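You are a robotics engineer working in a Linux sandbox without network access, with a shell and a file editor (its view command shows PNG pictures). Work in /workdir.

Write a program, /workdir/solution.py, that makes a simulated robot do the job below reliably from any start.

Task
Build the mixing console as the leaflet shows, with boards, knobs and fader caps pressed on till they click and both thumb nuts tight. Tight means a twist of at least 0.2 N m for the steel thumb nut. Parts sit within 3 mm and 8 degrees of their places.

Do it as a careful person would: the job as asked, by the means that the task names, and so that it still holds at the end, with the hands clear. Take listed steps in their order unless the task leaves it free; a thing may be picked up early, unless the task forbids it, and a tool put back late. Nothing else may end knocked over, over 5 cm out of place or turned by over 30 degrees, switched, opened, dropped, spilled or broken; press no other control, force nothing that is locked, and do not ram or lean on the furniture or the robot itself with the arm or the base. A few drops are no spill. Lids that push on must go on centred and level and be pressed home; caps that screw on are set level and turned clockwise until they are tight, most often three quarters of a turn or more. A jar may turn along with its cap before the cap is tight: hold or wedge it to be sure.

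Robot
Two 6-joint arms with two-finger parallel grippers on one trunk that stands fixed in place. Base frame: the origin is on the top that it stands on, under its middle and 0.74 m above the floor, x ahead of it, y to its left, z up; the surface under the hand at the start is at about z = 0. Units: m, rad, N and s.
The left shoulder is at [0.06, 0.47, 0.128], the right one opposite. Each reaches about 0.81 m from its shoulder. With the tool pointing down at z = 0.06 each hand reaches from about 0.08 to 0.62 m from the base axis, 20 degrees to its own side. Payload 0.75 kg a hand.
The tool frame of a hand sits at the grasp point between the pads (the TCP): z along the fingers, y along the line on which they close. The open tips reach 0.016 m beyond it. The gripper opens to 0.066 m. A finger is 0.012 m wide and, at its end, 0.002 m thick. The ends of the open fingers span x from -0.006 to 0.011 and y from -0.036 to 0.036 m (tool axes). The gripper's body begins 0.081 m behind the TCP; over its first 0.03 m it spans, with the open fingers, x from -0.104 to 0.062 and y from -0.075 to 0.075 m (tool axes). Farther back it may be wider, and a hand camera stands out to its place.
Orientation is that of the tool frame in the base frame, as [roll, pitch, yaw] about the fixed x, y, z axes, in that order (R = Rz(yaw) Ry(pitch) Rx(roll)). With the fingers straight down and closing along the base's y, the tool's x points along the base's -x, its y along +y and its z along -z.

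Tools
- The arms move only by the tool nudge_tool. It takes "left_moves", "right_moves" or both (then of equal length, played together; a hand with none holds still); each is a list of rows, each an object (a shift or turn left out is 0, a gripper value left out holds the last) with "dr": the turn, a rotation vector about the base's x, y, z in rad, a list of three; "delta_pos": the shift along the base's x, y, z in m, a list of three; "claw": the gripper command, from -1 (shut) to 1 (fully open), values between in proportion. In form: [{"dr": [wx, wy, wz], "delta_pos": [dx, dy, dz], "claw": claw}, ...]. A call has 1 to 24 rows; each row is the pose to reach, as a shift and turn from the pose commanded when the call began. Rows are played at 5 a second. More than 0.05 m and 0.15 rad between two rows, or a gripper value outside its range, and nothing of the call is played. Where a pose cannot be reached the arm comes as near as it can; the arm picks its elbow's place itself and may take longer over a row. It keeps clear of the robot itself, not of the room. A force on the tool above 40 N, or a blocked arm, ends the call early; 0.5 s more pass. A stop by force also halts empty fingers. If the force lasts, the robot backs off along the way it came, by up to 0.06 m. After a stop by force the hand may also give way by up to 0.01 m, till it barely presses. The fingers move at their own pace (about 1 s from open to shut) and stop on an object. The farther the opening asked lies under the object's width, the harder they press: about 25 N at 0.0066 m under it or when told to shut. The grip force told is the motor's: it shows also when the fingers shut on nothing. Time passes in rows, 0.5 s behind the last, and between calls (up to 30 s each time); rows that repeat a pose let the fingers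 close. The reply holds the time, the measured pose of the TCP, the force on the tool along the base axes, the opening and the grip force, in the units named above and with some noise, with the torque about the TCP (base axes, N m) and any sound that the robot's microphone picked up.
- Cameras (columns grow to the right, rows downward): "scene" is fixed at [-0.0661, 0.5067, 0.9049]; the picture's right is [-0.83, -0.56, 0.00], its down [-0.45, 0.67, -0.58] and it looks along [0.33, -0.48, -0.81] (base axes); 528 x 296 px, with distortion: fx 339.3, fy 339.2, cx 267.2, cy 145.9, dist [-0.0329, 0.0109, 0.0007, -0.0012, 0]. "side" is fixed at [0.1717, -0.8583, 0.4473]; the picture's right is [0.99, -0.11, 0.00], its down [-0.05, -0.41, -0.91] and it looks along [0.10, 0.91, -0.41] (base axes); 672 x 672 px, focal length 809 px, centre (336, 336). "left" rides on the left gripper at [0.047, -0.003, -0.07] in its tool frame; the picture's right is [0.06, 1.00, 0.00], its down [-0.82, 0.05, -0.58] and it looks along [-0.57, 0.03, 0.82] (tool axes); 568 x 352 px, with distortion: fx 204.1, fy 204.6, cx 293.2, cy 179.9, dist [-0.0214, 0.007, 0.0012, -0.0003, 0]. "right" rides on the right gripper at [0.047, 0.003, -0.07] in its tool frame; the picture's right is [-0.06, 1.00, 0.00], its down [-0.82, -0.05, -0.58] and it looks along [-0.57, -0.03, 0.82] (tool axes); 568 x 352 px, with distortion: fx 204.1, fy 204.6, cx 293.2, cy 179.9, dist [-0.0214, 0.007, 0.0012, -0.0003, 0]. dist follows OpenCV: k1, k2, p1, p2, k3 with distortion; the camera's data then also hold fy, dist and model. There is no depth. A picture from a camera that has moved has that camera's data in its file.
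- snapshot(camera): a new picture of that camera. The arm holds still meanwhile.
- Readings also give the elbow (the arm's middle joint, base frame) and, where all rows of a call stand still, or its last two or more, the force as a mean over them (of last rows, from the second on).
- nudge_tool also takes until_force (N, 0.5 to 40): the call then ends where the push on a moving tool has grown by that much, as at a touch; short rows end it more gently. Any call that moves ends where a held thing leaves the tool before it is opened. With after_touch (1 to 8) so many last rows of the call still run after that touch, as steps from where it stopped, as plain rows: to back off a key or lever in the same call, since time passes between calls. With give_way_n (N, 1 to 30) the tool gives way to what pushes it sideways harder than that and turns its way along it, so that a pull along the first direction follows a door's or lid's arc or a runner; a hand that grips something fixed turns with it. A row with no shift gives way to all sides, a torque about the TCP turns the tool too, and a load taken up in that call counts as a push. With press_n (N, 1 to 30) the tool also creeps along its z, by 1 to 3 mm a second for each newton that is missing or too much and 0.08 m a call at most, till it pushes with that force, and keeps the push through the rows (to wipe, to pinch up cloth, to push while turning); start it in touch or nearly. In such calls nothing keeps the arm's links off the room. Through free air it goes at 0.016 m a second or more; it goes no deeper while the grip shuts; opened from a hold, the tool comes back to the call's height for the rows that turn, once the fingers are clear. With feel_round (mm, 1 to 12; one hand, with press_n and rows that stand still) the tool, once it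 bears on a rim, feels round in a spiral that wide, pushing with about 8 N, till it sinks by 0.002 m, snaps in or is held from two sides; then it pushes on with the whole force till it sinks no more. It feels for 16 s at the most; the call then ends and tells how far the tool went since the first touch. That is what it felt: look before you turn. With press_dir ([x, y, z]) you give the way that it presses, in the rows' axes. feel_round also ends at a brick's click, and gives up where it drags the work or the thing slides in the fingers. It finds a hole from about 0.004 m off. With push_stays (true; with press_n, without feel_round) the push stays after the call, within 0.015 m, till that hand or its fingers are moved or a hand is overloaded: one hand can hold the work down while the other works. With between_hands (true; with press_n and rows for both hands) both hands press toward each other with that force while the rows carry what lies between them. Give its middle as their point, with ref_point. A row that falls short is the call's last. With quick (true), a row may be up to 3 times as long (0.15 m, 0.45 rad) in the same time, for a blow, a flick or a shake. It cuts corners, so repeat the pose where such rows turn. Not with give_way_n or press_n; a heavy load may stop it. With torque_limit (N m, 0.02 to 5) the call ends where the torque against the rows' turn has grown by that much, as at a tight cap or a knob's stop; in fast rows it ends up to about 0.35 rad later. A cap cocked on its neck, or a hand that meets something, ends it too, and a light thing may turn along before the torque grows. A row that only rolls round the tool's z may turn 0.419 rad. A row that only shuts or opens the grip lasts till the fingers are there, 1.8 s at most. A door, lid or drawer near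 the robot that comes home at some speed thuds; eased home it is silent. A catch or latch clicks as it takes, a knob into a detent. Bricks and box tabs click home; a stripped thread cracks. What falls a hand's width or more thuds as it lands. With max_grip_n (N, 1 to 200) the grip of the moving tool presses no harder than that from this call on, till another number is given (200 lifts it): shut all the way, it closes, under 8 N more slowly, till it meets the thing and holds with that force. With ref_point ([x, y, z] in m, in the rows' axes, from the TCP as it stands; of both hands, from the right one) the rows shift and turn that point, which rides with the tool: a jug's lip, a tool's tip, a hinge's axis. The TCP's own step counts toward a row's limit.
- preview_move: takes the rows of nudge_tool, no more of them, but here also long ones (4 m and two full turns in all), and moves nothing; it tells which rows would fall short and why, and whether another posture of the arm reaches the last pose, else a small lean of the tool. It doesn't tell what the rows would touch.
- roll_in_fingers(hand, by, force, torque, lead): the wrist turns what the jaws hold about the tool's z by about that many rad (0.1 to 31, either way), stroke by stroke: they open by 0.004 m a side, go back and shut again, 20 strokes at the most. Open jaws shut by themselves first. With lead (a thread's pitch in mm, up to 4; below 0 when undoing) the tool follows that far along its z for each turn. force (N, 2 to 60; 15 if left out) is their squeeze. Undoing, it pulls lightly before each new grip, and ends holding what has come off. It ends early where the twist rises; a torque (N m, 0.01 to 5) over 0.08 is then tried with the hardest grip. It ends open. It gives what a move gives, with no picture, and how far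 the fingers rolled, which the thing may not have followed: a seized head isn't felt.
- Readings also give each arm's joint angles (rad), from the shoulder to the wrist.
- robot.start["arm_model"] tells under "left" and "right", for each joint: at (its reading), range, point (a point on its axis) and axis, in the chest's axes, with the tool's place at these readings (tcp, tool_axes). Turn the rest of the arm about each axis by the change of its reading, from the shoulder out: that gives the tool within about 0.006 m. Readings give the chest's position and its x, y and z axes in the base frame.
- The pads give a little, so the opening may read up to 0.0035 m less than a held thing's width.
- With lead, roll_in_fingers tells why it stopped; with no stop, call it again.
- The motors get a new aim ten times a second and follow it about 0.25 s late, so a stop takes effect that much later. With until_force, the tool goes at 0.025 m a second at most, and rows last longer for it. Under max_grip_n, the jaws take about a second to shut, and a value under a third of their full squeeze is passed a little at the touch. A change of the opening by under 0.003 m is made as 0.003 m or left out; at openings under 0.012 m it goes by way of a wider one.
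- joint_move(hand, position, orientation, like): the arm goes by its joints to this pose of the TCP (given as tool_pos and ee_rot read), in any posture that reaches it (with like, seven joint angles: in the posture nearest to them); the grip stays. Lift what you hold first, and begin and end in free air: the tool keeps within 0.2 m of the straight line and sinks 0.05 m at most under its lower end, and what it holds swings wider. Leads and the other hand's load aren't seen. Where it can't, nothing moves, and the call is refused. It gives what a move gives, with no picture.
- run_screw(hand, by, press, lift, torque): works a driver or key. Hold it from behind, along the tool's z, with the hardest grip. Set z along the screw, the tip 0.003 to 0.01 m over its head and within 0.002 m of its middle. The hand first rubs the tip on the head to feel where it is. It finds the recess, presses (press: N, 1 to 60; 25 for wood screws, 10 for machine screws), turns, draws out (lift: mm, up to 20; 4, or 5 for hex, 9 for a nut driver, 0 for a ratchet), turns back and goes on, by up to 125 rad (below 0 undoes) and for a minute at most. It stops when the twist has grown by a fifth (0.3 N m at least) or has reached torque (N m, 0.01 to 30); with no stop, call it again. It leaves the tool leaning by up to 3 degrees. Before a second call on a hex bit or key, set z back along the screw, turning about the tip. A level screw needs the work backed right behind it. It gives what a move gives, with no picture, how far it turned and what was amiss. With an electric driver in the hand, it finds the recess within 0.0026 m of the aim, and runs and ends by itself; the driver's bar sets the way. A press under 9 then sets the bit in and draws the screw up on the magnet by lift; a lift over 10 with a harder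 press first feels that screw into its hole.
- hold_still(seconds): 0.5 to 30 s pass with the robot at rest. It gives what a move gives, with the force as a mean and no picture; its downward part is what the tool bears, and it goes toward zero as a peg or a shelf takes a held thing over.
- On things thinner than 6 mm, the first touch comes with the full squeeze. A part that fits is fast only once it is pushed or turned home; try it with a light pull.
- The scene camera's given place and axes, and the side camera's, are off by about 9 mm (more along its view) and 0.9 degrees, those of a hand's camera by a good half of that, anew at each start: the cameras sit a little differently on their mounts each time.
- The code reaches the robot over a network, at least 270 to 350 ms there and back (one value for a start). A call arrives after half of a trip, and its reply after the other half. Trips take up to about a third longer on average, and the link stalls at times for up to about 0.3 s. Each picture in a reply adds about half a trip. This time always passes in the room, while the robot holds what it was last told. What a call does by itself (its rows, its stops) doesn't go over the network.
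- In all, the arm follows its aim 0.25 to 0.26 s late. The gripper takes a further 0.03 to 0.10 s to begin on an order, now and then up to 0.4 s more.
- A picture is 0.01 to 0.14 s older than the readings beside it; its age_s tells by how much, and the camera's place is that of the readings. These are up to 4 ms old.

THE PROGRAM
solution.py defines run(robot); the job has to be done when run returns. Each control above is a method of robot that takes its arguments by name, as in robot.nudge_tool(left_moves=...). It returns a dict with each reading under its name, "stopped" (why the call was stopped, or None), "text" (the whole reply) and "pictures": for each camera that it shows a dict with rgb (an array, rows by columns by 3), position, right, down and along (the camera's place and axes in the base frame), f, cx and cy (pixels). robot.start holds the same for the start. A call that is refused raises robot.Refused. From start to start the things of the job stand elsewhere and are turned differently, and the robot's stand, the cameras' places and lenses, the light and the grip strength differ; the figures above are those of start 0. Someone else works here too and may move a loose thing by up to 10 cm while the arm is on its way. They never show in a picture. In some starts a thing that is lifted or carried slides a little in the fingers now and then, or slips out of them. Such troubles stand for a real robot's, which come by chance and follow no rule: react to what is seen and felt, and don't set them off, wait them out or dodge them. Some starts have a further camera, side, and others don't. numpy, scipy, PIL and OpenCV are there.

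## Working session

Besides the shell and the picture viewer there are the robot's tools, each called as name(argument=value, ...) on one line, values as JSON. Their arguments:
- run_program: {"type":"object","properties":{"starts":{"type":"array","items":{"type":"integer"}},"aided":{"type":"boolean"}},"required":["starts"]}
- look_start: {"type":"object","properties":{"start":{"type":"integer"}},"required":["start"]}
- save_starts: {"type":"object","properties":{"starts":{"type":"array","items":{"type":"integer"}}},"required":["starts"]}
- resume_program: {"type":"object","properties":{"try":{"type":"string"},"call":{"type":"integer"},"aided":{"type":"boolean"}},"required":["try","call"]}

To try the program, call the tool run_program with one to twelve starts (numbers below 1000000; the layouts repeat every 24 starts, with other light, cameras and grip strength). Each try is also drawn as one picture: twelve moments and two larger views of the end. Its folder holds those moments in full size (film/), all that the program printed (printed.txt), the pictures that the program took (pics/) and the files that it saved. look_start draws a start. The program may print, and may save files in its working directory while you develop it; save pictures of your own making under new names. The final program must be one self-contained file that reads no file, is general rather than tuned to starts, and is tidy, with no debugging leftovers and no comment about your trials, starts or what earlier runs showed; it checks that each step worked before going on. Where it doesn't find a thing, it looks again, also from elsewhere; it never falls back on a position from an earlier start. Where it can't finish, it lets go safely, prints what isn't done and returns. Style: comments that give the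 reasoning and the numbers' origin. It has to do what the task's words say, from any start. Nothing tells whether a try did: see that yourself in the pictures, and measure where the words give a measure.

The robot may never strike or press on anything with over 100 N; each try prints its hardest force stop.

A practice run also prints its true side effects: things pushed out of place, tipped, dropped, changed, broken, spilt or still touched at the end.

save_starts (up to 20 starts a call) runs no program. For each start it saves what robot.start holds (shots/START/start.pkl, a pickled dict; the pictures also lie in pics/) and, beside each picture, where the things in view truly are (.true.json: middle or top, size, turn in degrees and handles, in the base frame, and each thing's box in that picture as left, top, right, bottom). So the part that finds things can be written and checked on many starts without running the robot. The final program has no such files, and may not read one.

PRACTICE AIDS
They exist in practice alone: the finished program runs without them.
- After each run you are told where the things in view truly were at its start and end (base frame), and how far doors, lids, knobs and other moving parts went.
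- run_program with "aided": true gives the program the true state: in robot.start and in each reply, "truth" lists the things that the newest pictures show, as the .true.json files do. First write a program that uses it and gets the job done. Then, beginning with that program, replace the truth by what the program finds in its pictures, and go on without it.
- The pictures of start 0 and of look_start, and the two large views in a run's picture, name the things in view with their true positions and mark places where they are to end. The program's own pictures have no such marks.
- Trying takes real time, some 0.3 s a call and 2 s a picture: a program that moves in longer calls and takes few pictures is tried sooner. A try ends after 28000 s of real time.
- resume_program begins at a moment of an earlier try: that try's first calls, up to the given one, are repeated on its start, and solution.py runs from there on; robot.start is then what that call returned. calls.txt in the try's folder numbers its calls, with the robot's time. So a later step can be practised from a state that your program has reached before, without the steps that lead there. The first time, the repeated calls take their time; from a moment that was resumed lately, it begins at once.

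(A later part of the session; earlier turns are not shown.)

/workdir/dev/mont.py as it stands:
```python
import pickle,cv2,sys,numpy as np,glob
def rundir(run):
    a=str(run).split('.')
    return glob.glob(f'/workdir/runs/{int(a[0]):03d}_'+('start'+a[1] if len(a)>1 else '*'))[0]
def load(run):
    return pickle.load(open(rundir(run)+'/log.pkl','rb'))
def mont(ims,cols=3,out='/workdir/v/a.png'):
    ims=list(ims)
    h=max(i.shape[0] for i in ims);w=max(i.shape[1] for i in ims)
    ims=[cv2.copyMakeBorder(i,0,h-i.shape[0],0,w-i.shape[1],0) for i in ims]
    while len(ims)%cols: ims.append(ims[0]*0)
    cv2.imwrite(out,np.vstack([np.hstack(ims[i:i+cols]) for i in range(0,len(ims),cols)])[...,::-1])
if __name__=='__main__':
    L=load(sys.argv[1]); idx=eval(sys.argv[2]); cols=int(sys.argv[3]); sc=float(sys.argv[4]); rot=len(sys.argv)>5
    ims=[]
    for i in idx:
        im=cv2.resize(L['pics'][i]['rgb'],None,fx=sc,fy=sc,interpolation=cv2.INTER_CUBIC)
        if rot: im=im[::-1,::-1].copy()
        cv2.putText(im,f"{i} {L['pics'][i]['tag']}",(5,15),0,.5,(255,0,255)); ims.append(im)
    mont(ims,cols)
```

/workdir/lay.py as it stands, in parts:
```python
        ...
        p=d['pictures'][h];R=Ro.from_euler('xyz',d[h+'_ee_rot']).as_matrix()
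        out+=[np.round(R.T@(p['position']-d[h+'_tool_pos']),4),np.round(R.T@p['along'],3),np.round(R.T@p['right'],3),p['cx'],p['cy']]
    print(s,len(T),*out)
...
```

View /workdir/v/a.png

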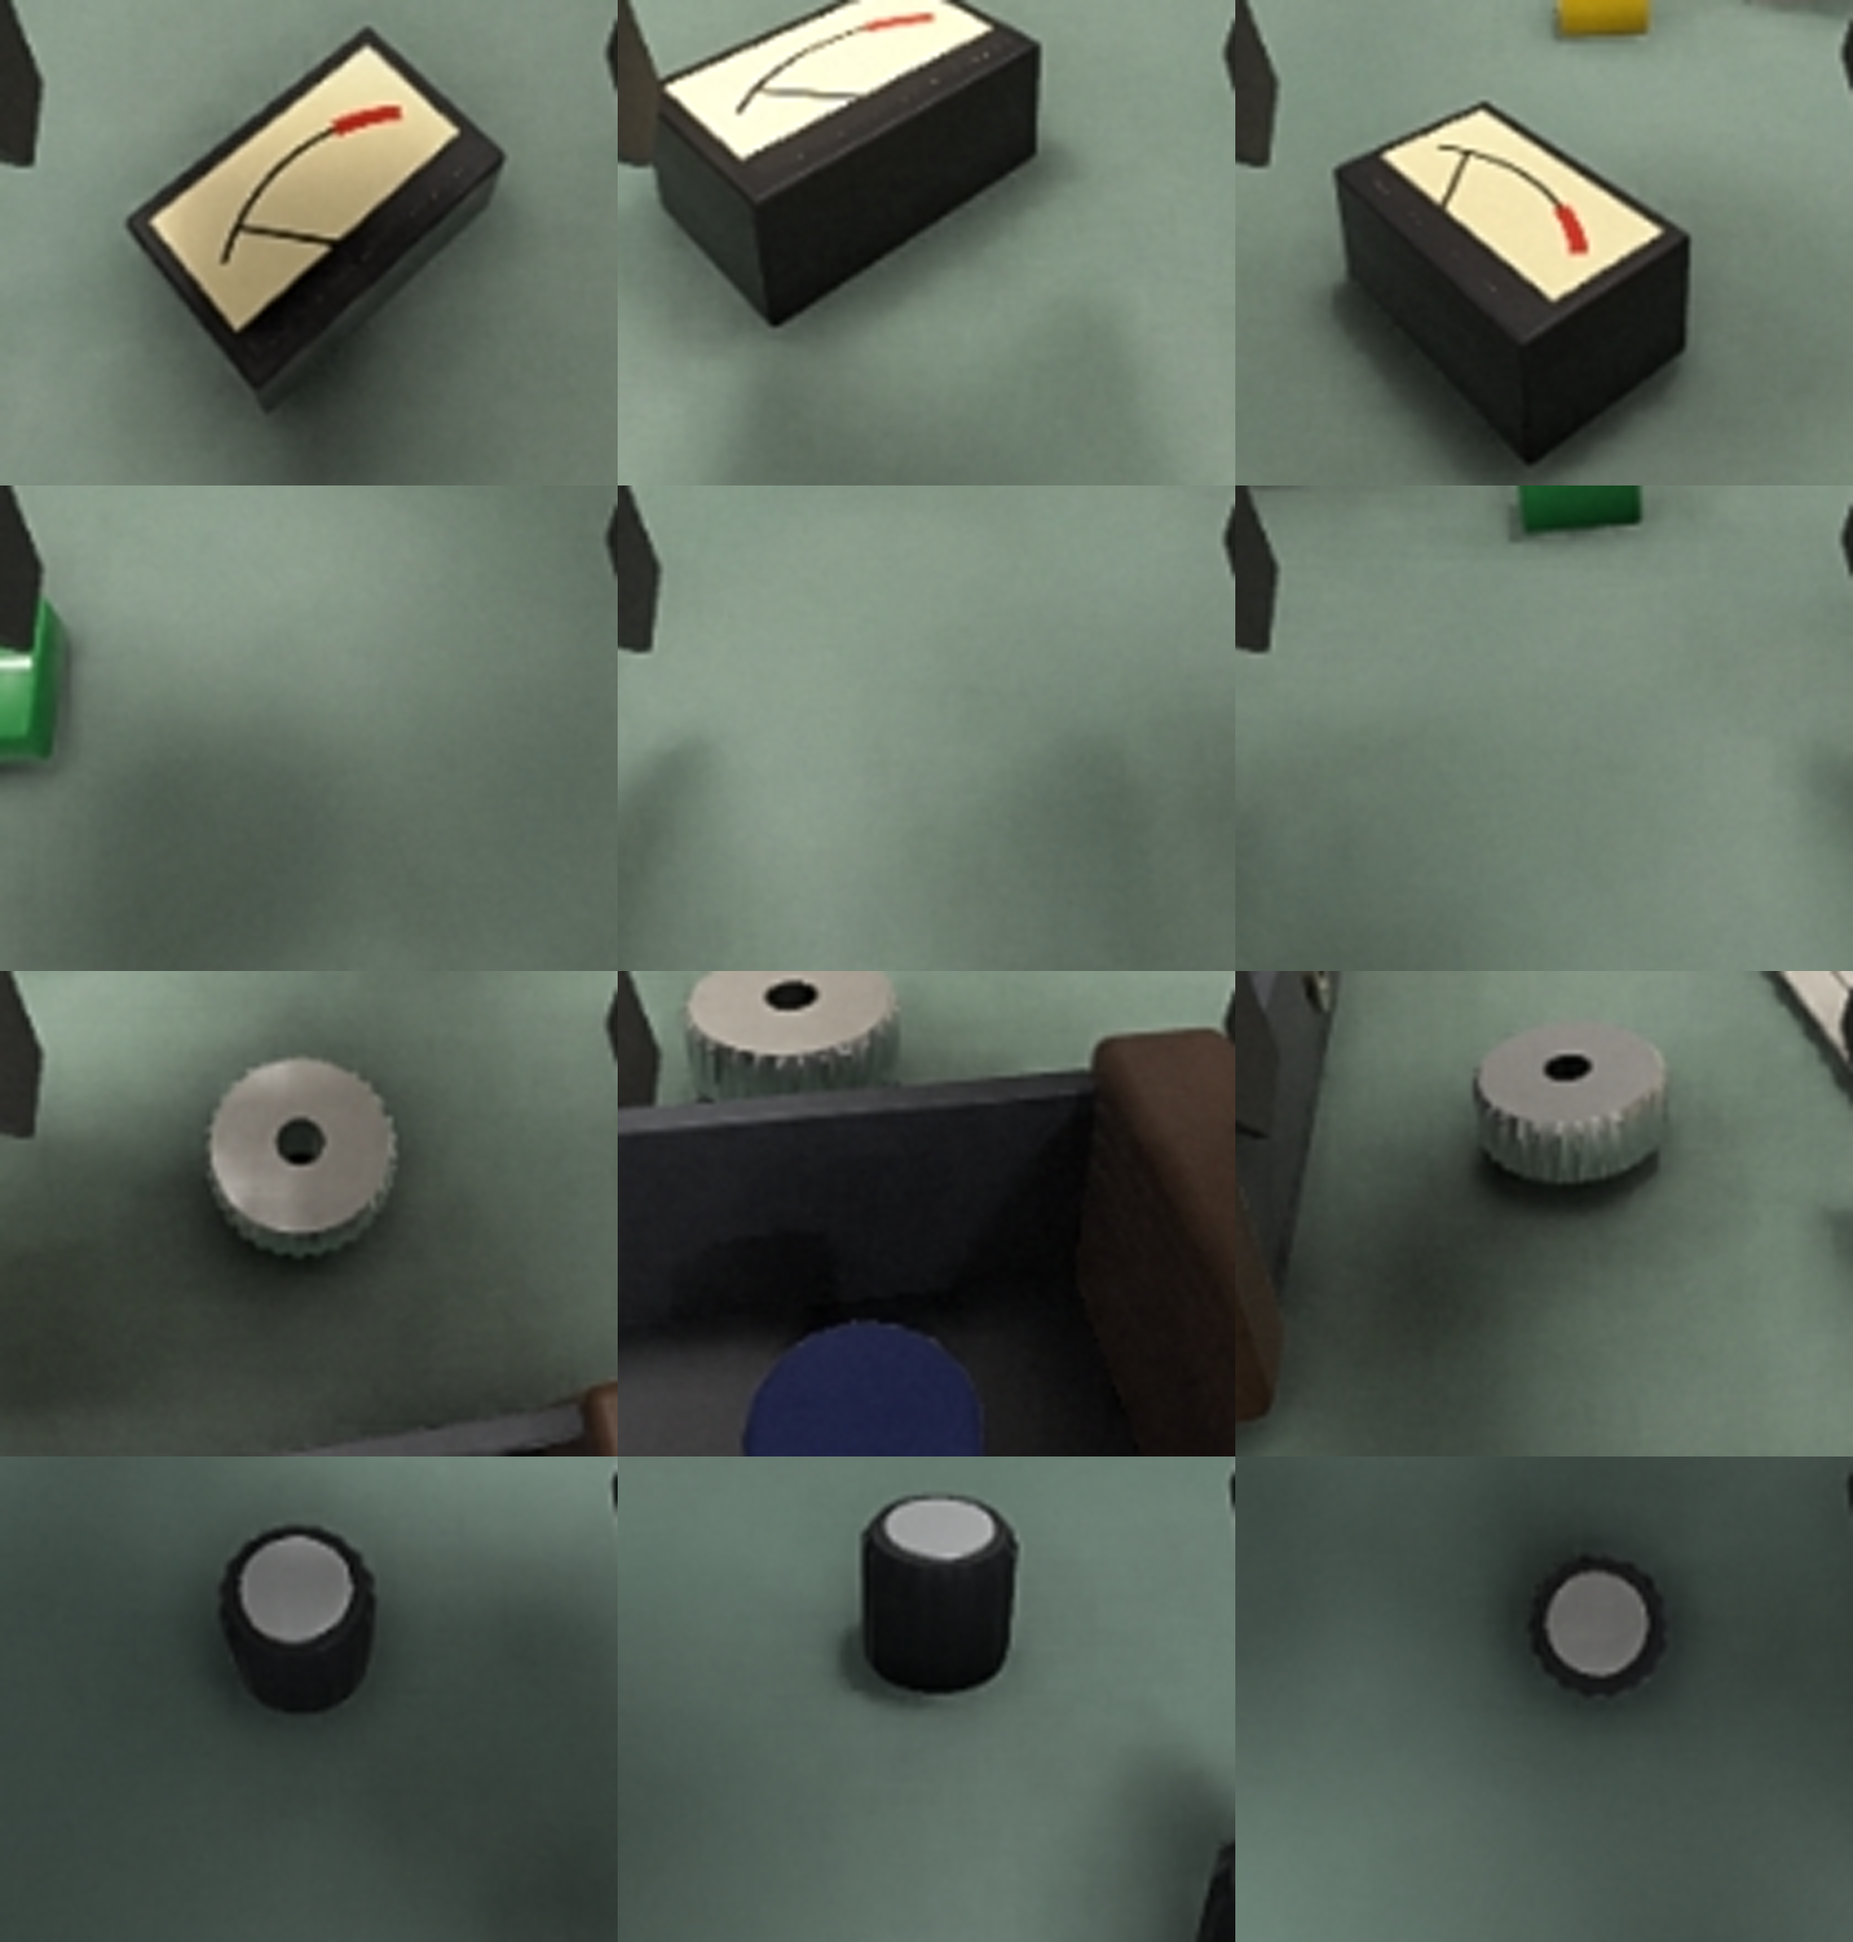

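View /workdir/v/b.png

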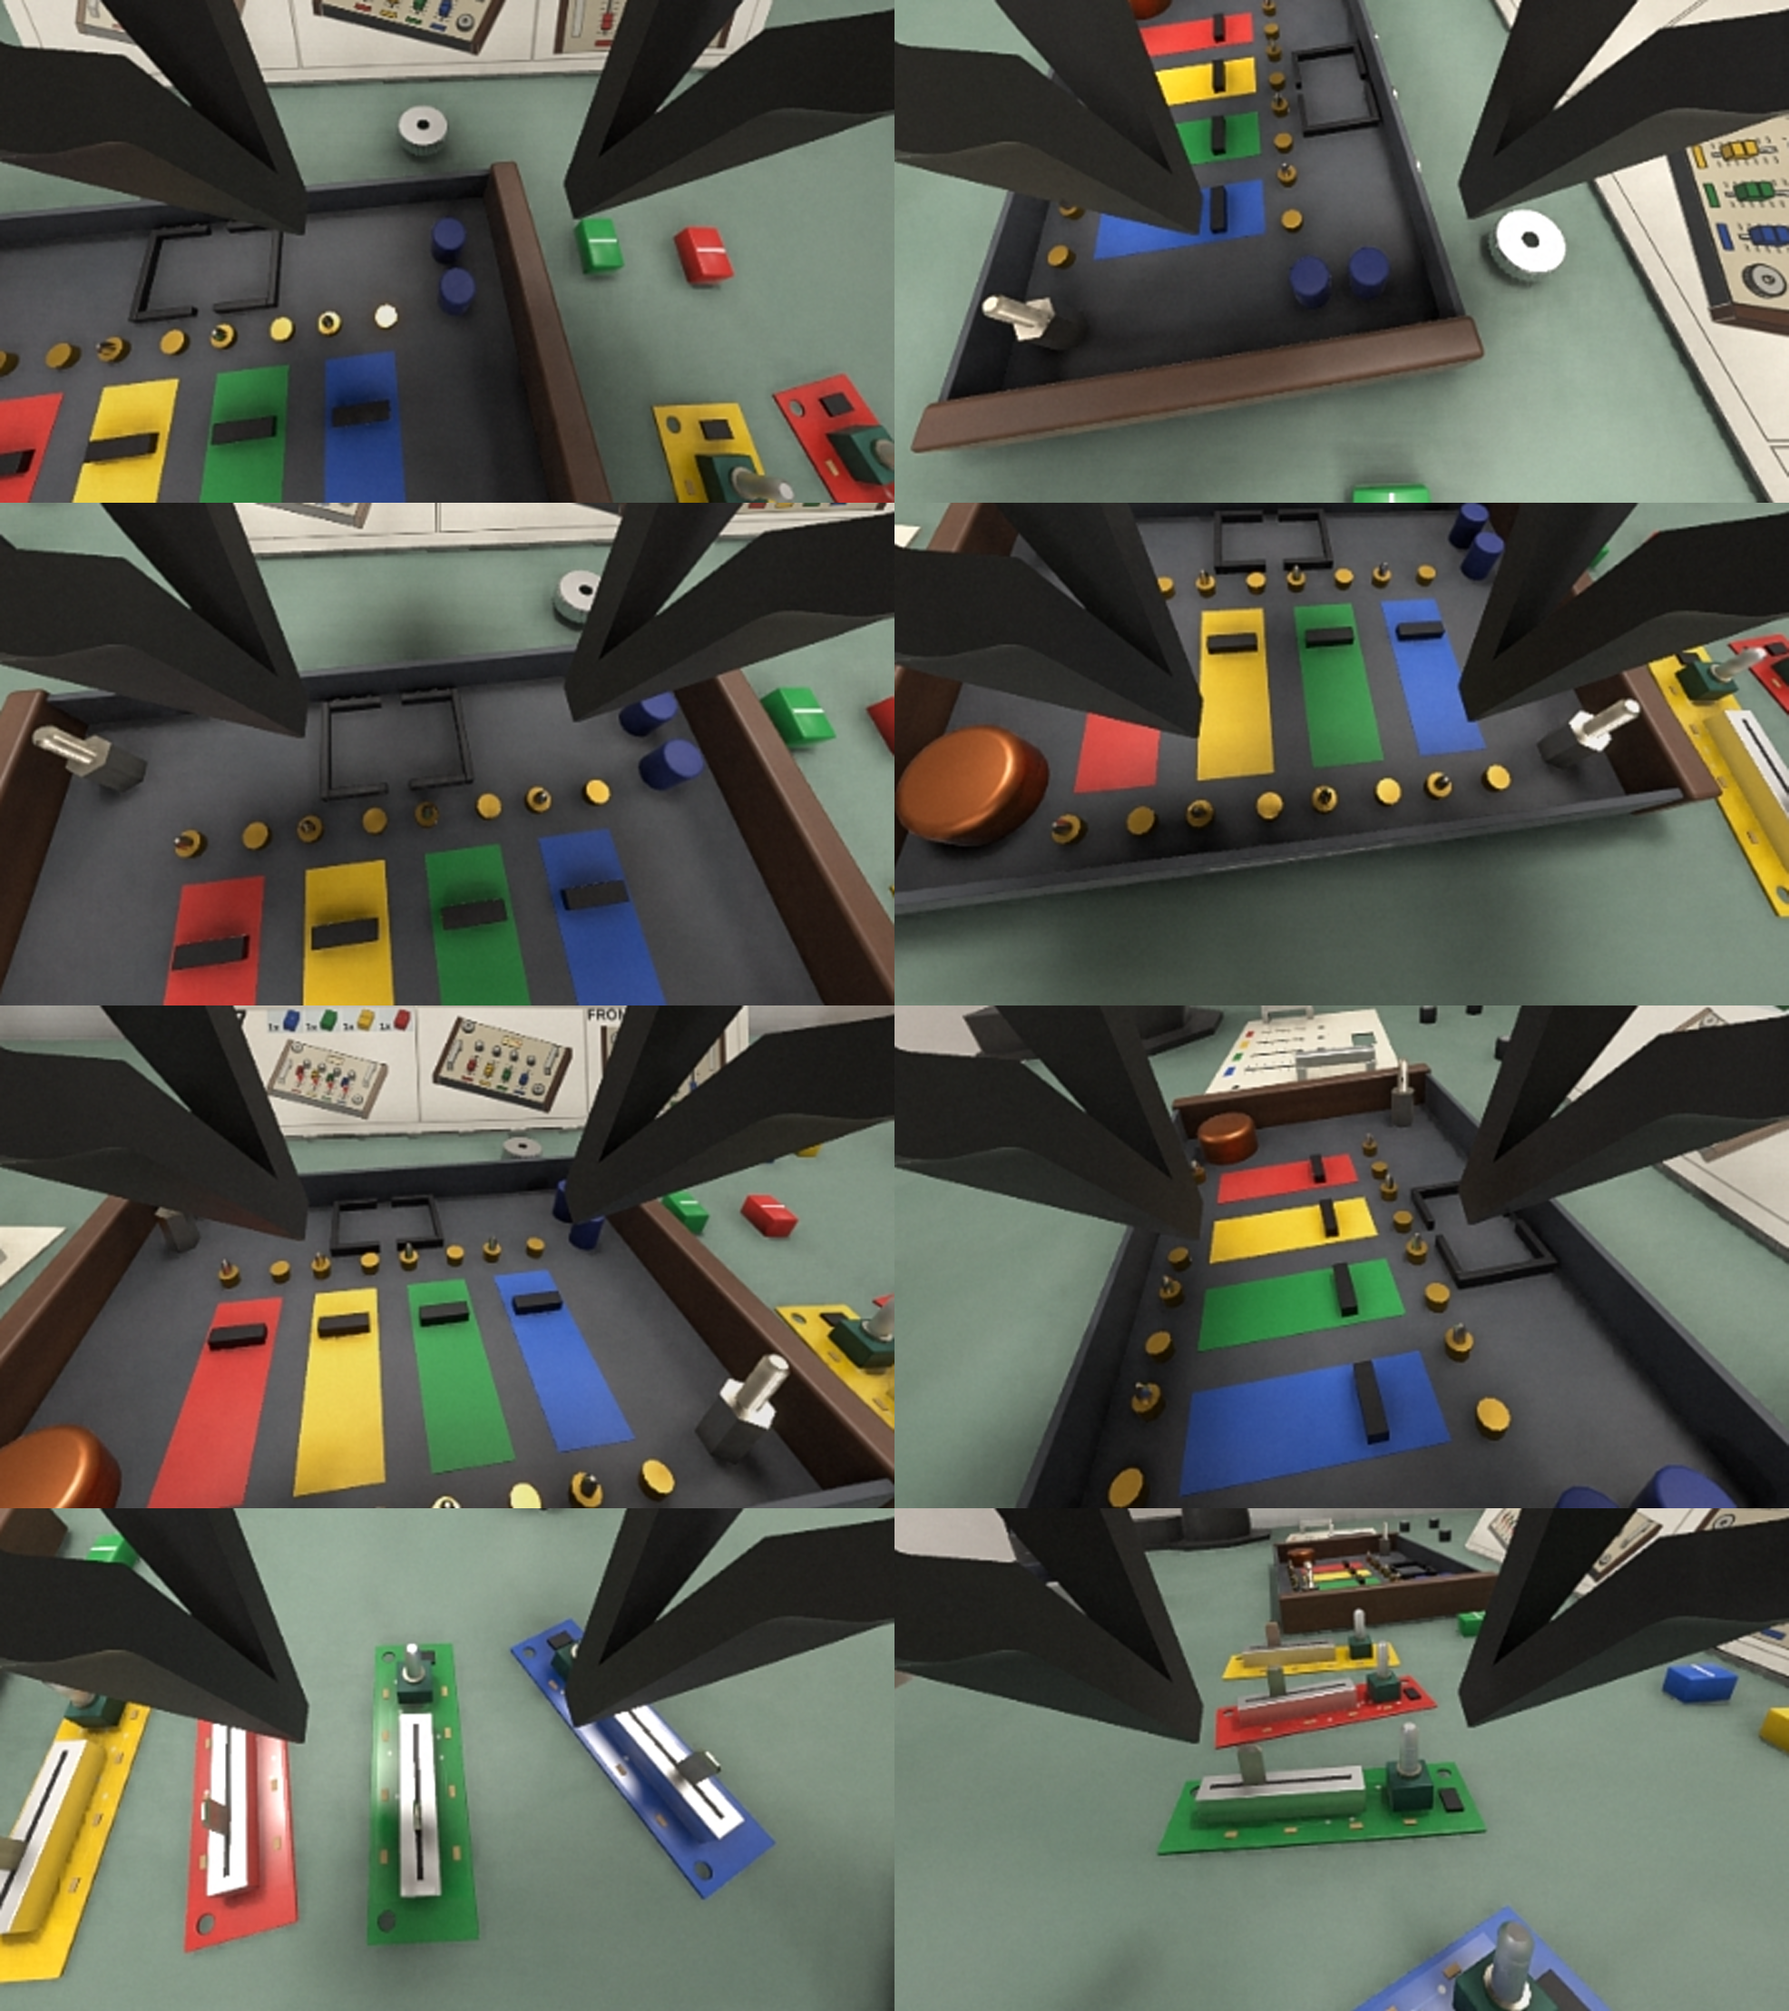

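```bash
cd /workdir; python3 - <<'E'
import sys; sys.path.insert(0,'dev')
from mont import *
L=load('6.20'); L2=load('6.2')
a=cv2.resize(L['pics'][8]['rgb'],None,fx=3,fy=3,interpolation=cv2.INTER_CUBIC)[:700]
b=cv2.resize(L2['pics'][72]['rgb'],None,fx=3,fy=3,interpolation=cv2.INTER_CUBIC)[:600]
c=cv2.resize(L2['pics'][51]['rgb'],None,fx=3,fy=3,interpolation=cv2.INTER_CUBIC)[:600]
cv2.imwrite('v/a.png',np.vstack([a,b,c])[...,::-1])
E
```

```text
(no output)
```

View /workdir/v/a.png

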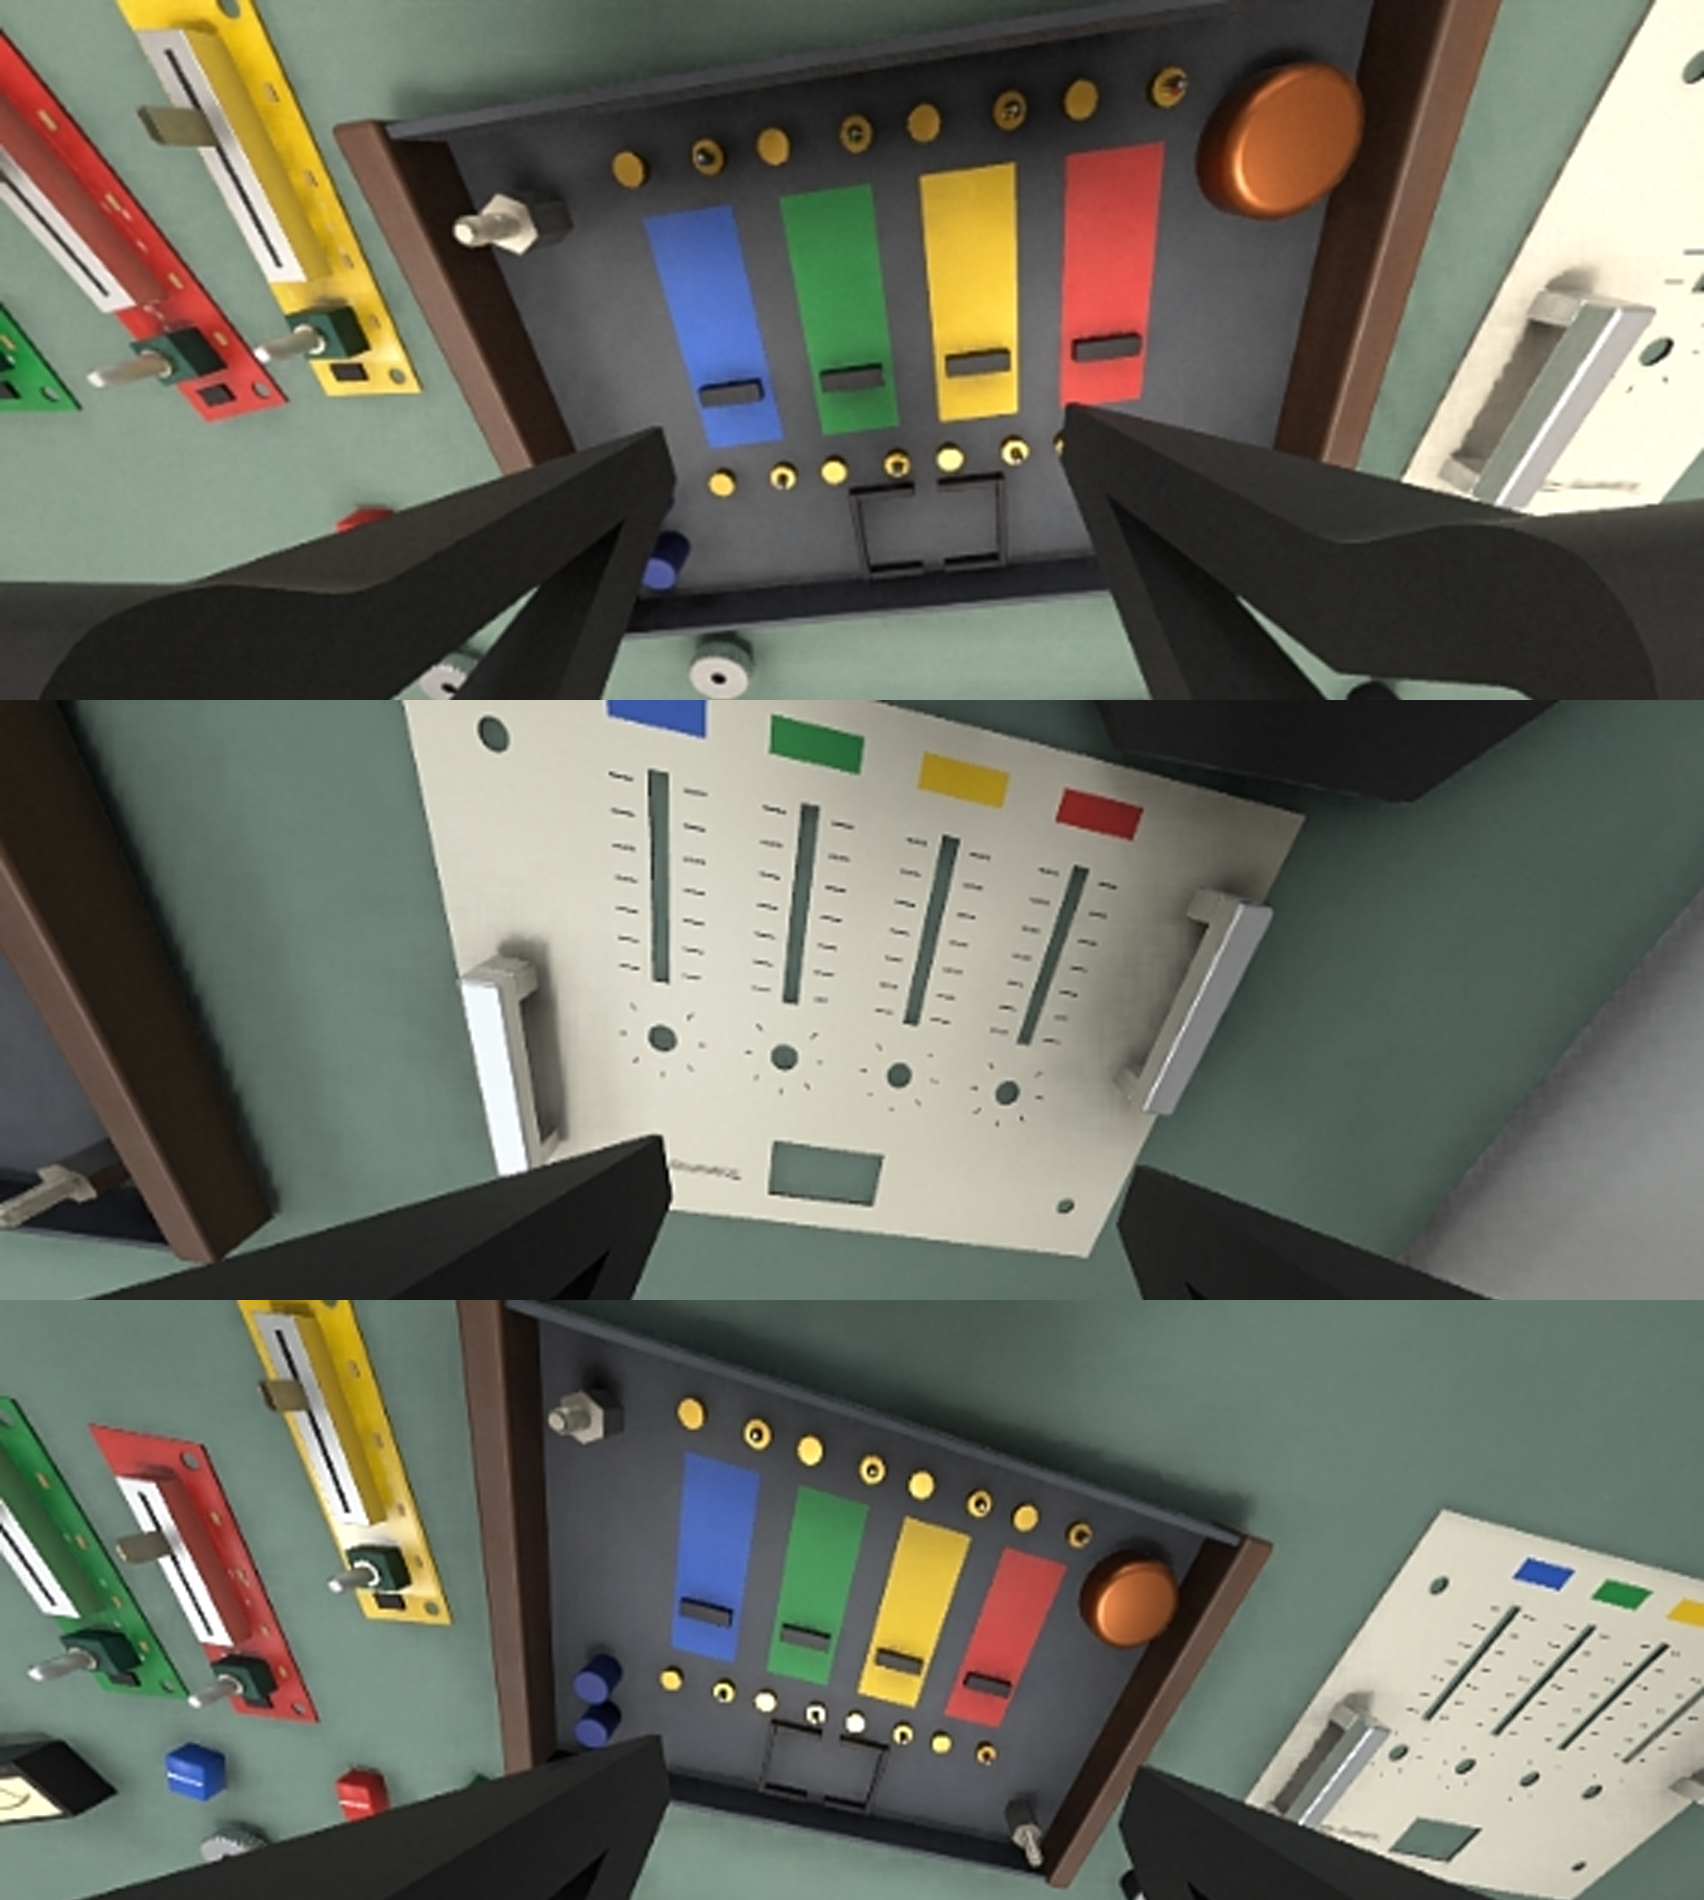

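```bash
cd /workdir; cat > dev/rect0.py <<'E'
import sys; sys.path.insert(0,'dev')
from mont import *
from scipy.optimize import least_squares
from scipy.spatial.transform import Rotation as Ro
np.set_printoptions(precision=4,suppress=True,linewidth=200)
L2=load('6.2')
def K(p): return np.array([[p['f'],0,p['cx']],[0,p['fy'],p['cy']],[0,0,1]])
def init(p,c,yaw):
    Rc=np.array([p['right'],p['down'],p['along']]);R=Rc@Ro.from_euler('z',yaw,degrees=True).as_matrix()
    return np.r_[Ro.from_matrix(R).as_rotvec(),Rc@(np.array(c)-p['position'])*1e3]
def back(p,x,uv,z):
    n=cv2.undistortPoints(np.array(uv,float).reshape(-1,1,2),K(p),p['dist']).reshape(-1,2)
    R=Ro.from_rotvec(x[:3]).as_matrix();o=-R.T@x[3:6];d=np.c_[n,np.ones(len(n))]@R
    return (o+d*((z-o[2])/d[:,2])[:,None])[:,:2]
def rect(p,x,z,W=140,H=90,s=6):
    X,Y=np.meshgrid(np.arange(-W*s,W*s)/s,-np.arange(-H*s,H*s)/s)
    uv=cv2.projectPoints(np.c_[X.ravel(),Y.ravel(),X.ravel()*0+z][::1],x[:3],x[3:6],K(p),p['dist'])[0].reshape(*X.shape,2).astype('f')
    im=cv2.remap(p['rgb'],uv,None,cv2.INTER_CUBIC)
    for a in range(-W,W,10):
        for b in range(-H,H,10): cv2.circle(im,((a+W)*s,(H-b)*s),1,(255,0,255),-1)
        cv2.putText(im,str(a),((a+W)*s-10,12),0,.4,(255,0,255))
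    for b in range(-H,H,10): cv2.putText(im,str(b),(0,(H-b)*s+4),0,.4,(255,0,255))
    return im
U=lambda pts,oy:(np.array(pts,float)-[0,oy]+.5)/3-.5
p=L2['pics'][72];x0=init(p,[.244,.364,0],-93)
def f(x):
    q=back(p,x,U([(1304,816),(1088,1257),(403,700),(498,1172),(877,700),(672,1211)],700),2)
    return np.r_[q[0]-[-120,-82.5],q[1]-[-120,82.5],q[2:4,0]-120,q[4,1]+82.5,q[5,1]-82.5]
r=least_squares(f,x0);print(r.x,x0,r.fun);a=rect(p,r.x,2)
print(back(p,r.x,U([(1240,904),(1273,909),(1170,1114),(1143,1110),(459,983),(495,985)],700),27))
p=L2['pics'][51];x0=init(p,[.24,.031,0],-97)
def f(x):
    h,pit,w,y0,y1=x[6:]
    q=back(p,x,U([(1272,1545),(1063,1886),(457,1300),(505,1768)],1300),h)
    s=back(p,x,U([(686,1452),(760,1471),(735,1661),(672,1647),(1004,1548),(1066,1565),(999,1726),(945,1714)],1300),3)
    m=np.array([(c+dx,y) for c in(1.5*pit,-1.5*pit) for dx,y in((w,y0),(-w,y0),(-w,y1),(w,y1))])
    return np.r_[q[0]-[-133,-84],q[1]-[-133,84],q[2:,0]-133,(s-m).ravel()]
r=least_squares(f,np.r_[x0,30,40,12,-50,25]);print(r.x,x0,r.fun);b=rect(p,r.x,3)
print(back(p,r.x,U([(691,1413),(757,1434),(671,1679),(723,1691)],1300),8))
print(back(p,r.x,U([(558,1420),(1036,1858)],1300),48))
mont([a,b],1)
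E
python3 dev/rect0.py
```

```text
[ -0.2352   2.848    0.9466 -10.082  -72.0396 203.8075] [ -0.1342   2.9296   0.9632  -1.3276 -71.0562 217.7306] [ 0.0423  0.0893 -0.0006  0.035   0.0586 -0.1003 -0.1497  0.0253]
[[ -97.1844  -58.6191]
 [-107.2356  -59.2807]
 [-107.1521    2.877 ]
 [ -97.2226    3.0215]
 [ 107.7115   -2.413 ]
 [  98.5853   -3.3872]]
[ -0.3725   2.842    0.9739 -12.3289 -77.2032 252.7725  17.1119  38.7817  12.5682 -55.5693  14.2029] [ -0.2618   2.9324   0.9352  -3.0529 -77.066  277.7607] [-0.3865  0.0326  0.3235 -0.0326 -0.3267  0.2858  0.0909  0.3983  0.299  -0.5098 -0.2141 -0.3051 -0.1239  0.2359  0.4902  0.4086  0.4867 -0.2971 -0.5196 -0.2832 -0.4054  0.3524]
[[ 69.1627 -67.2232]
 [ 47.9421 -67.0631]
 [ 69.0535  25.8736]
 [ 48.0042  25.8102]]
[[ 95.0096 -60.7811]
 [-93.5866  48.2651]]
```

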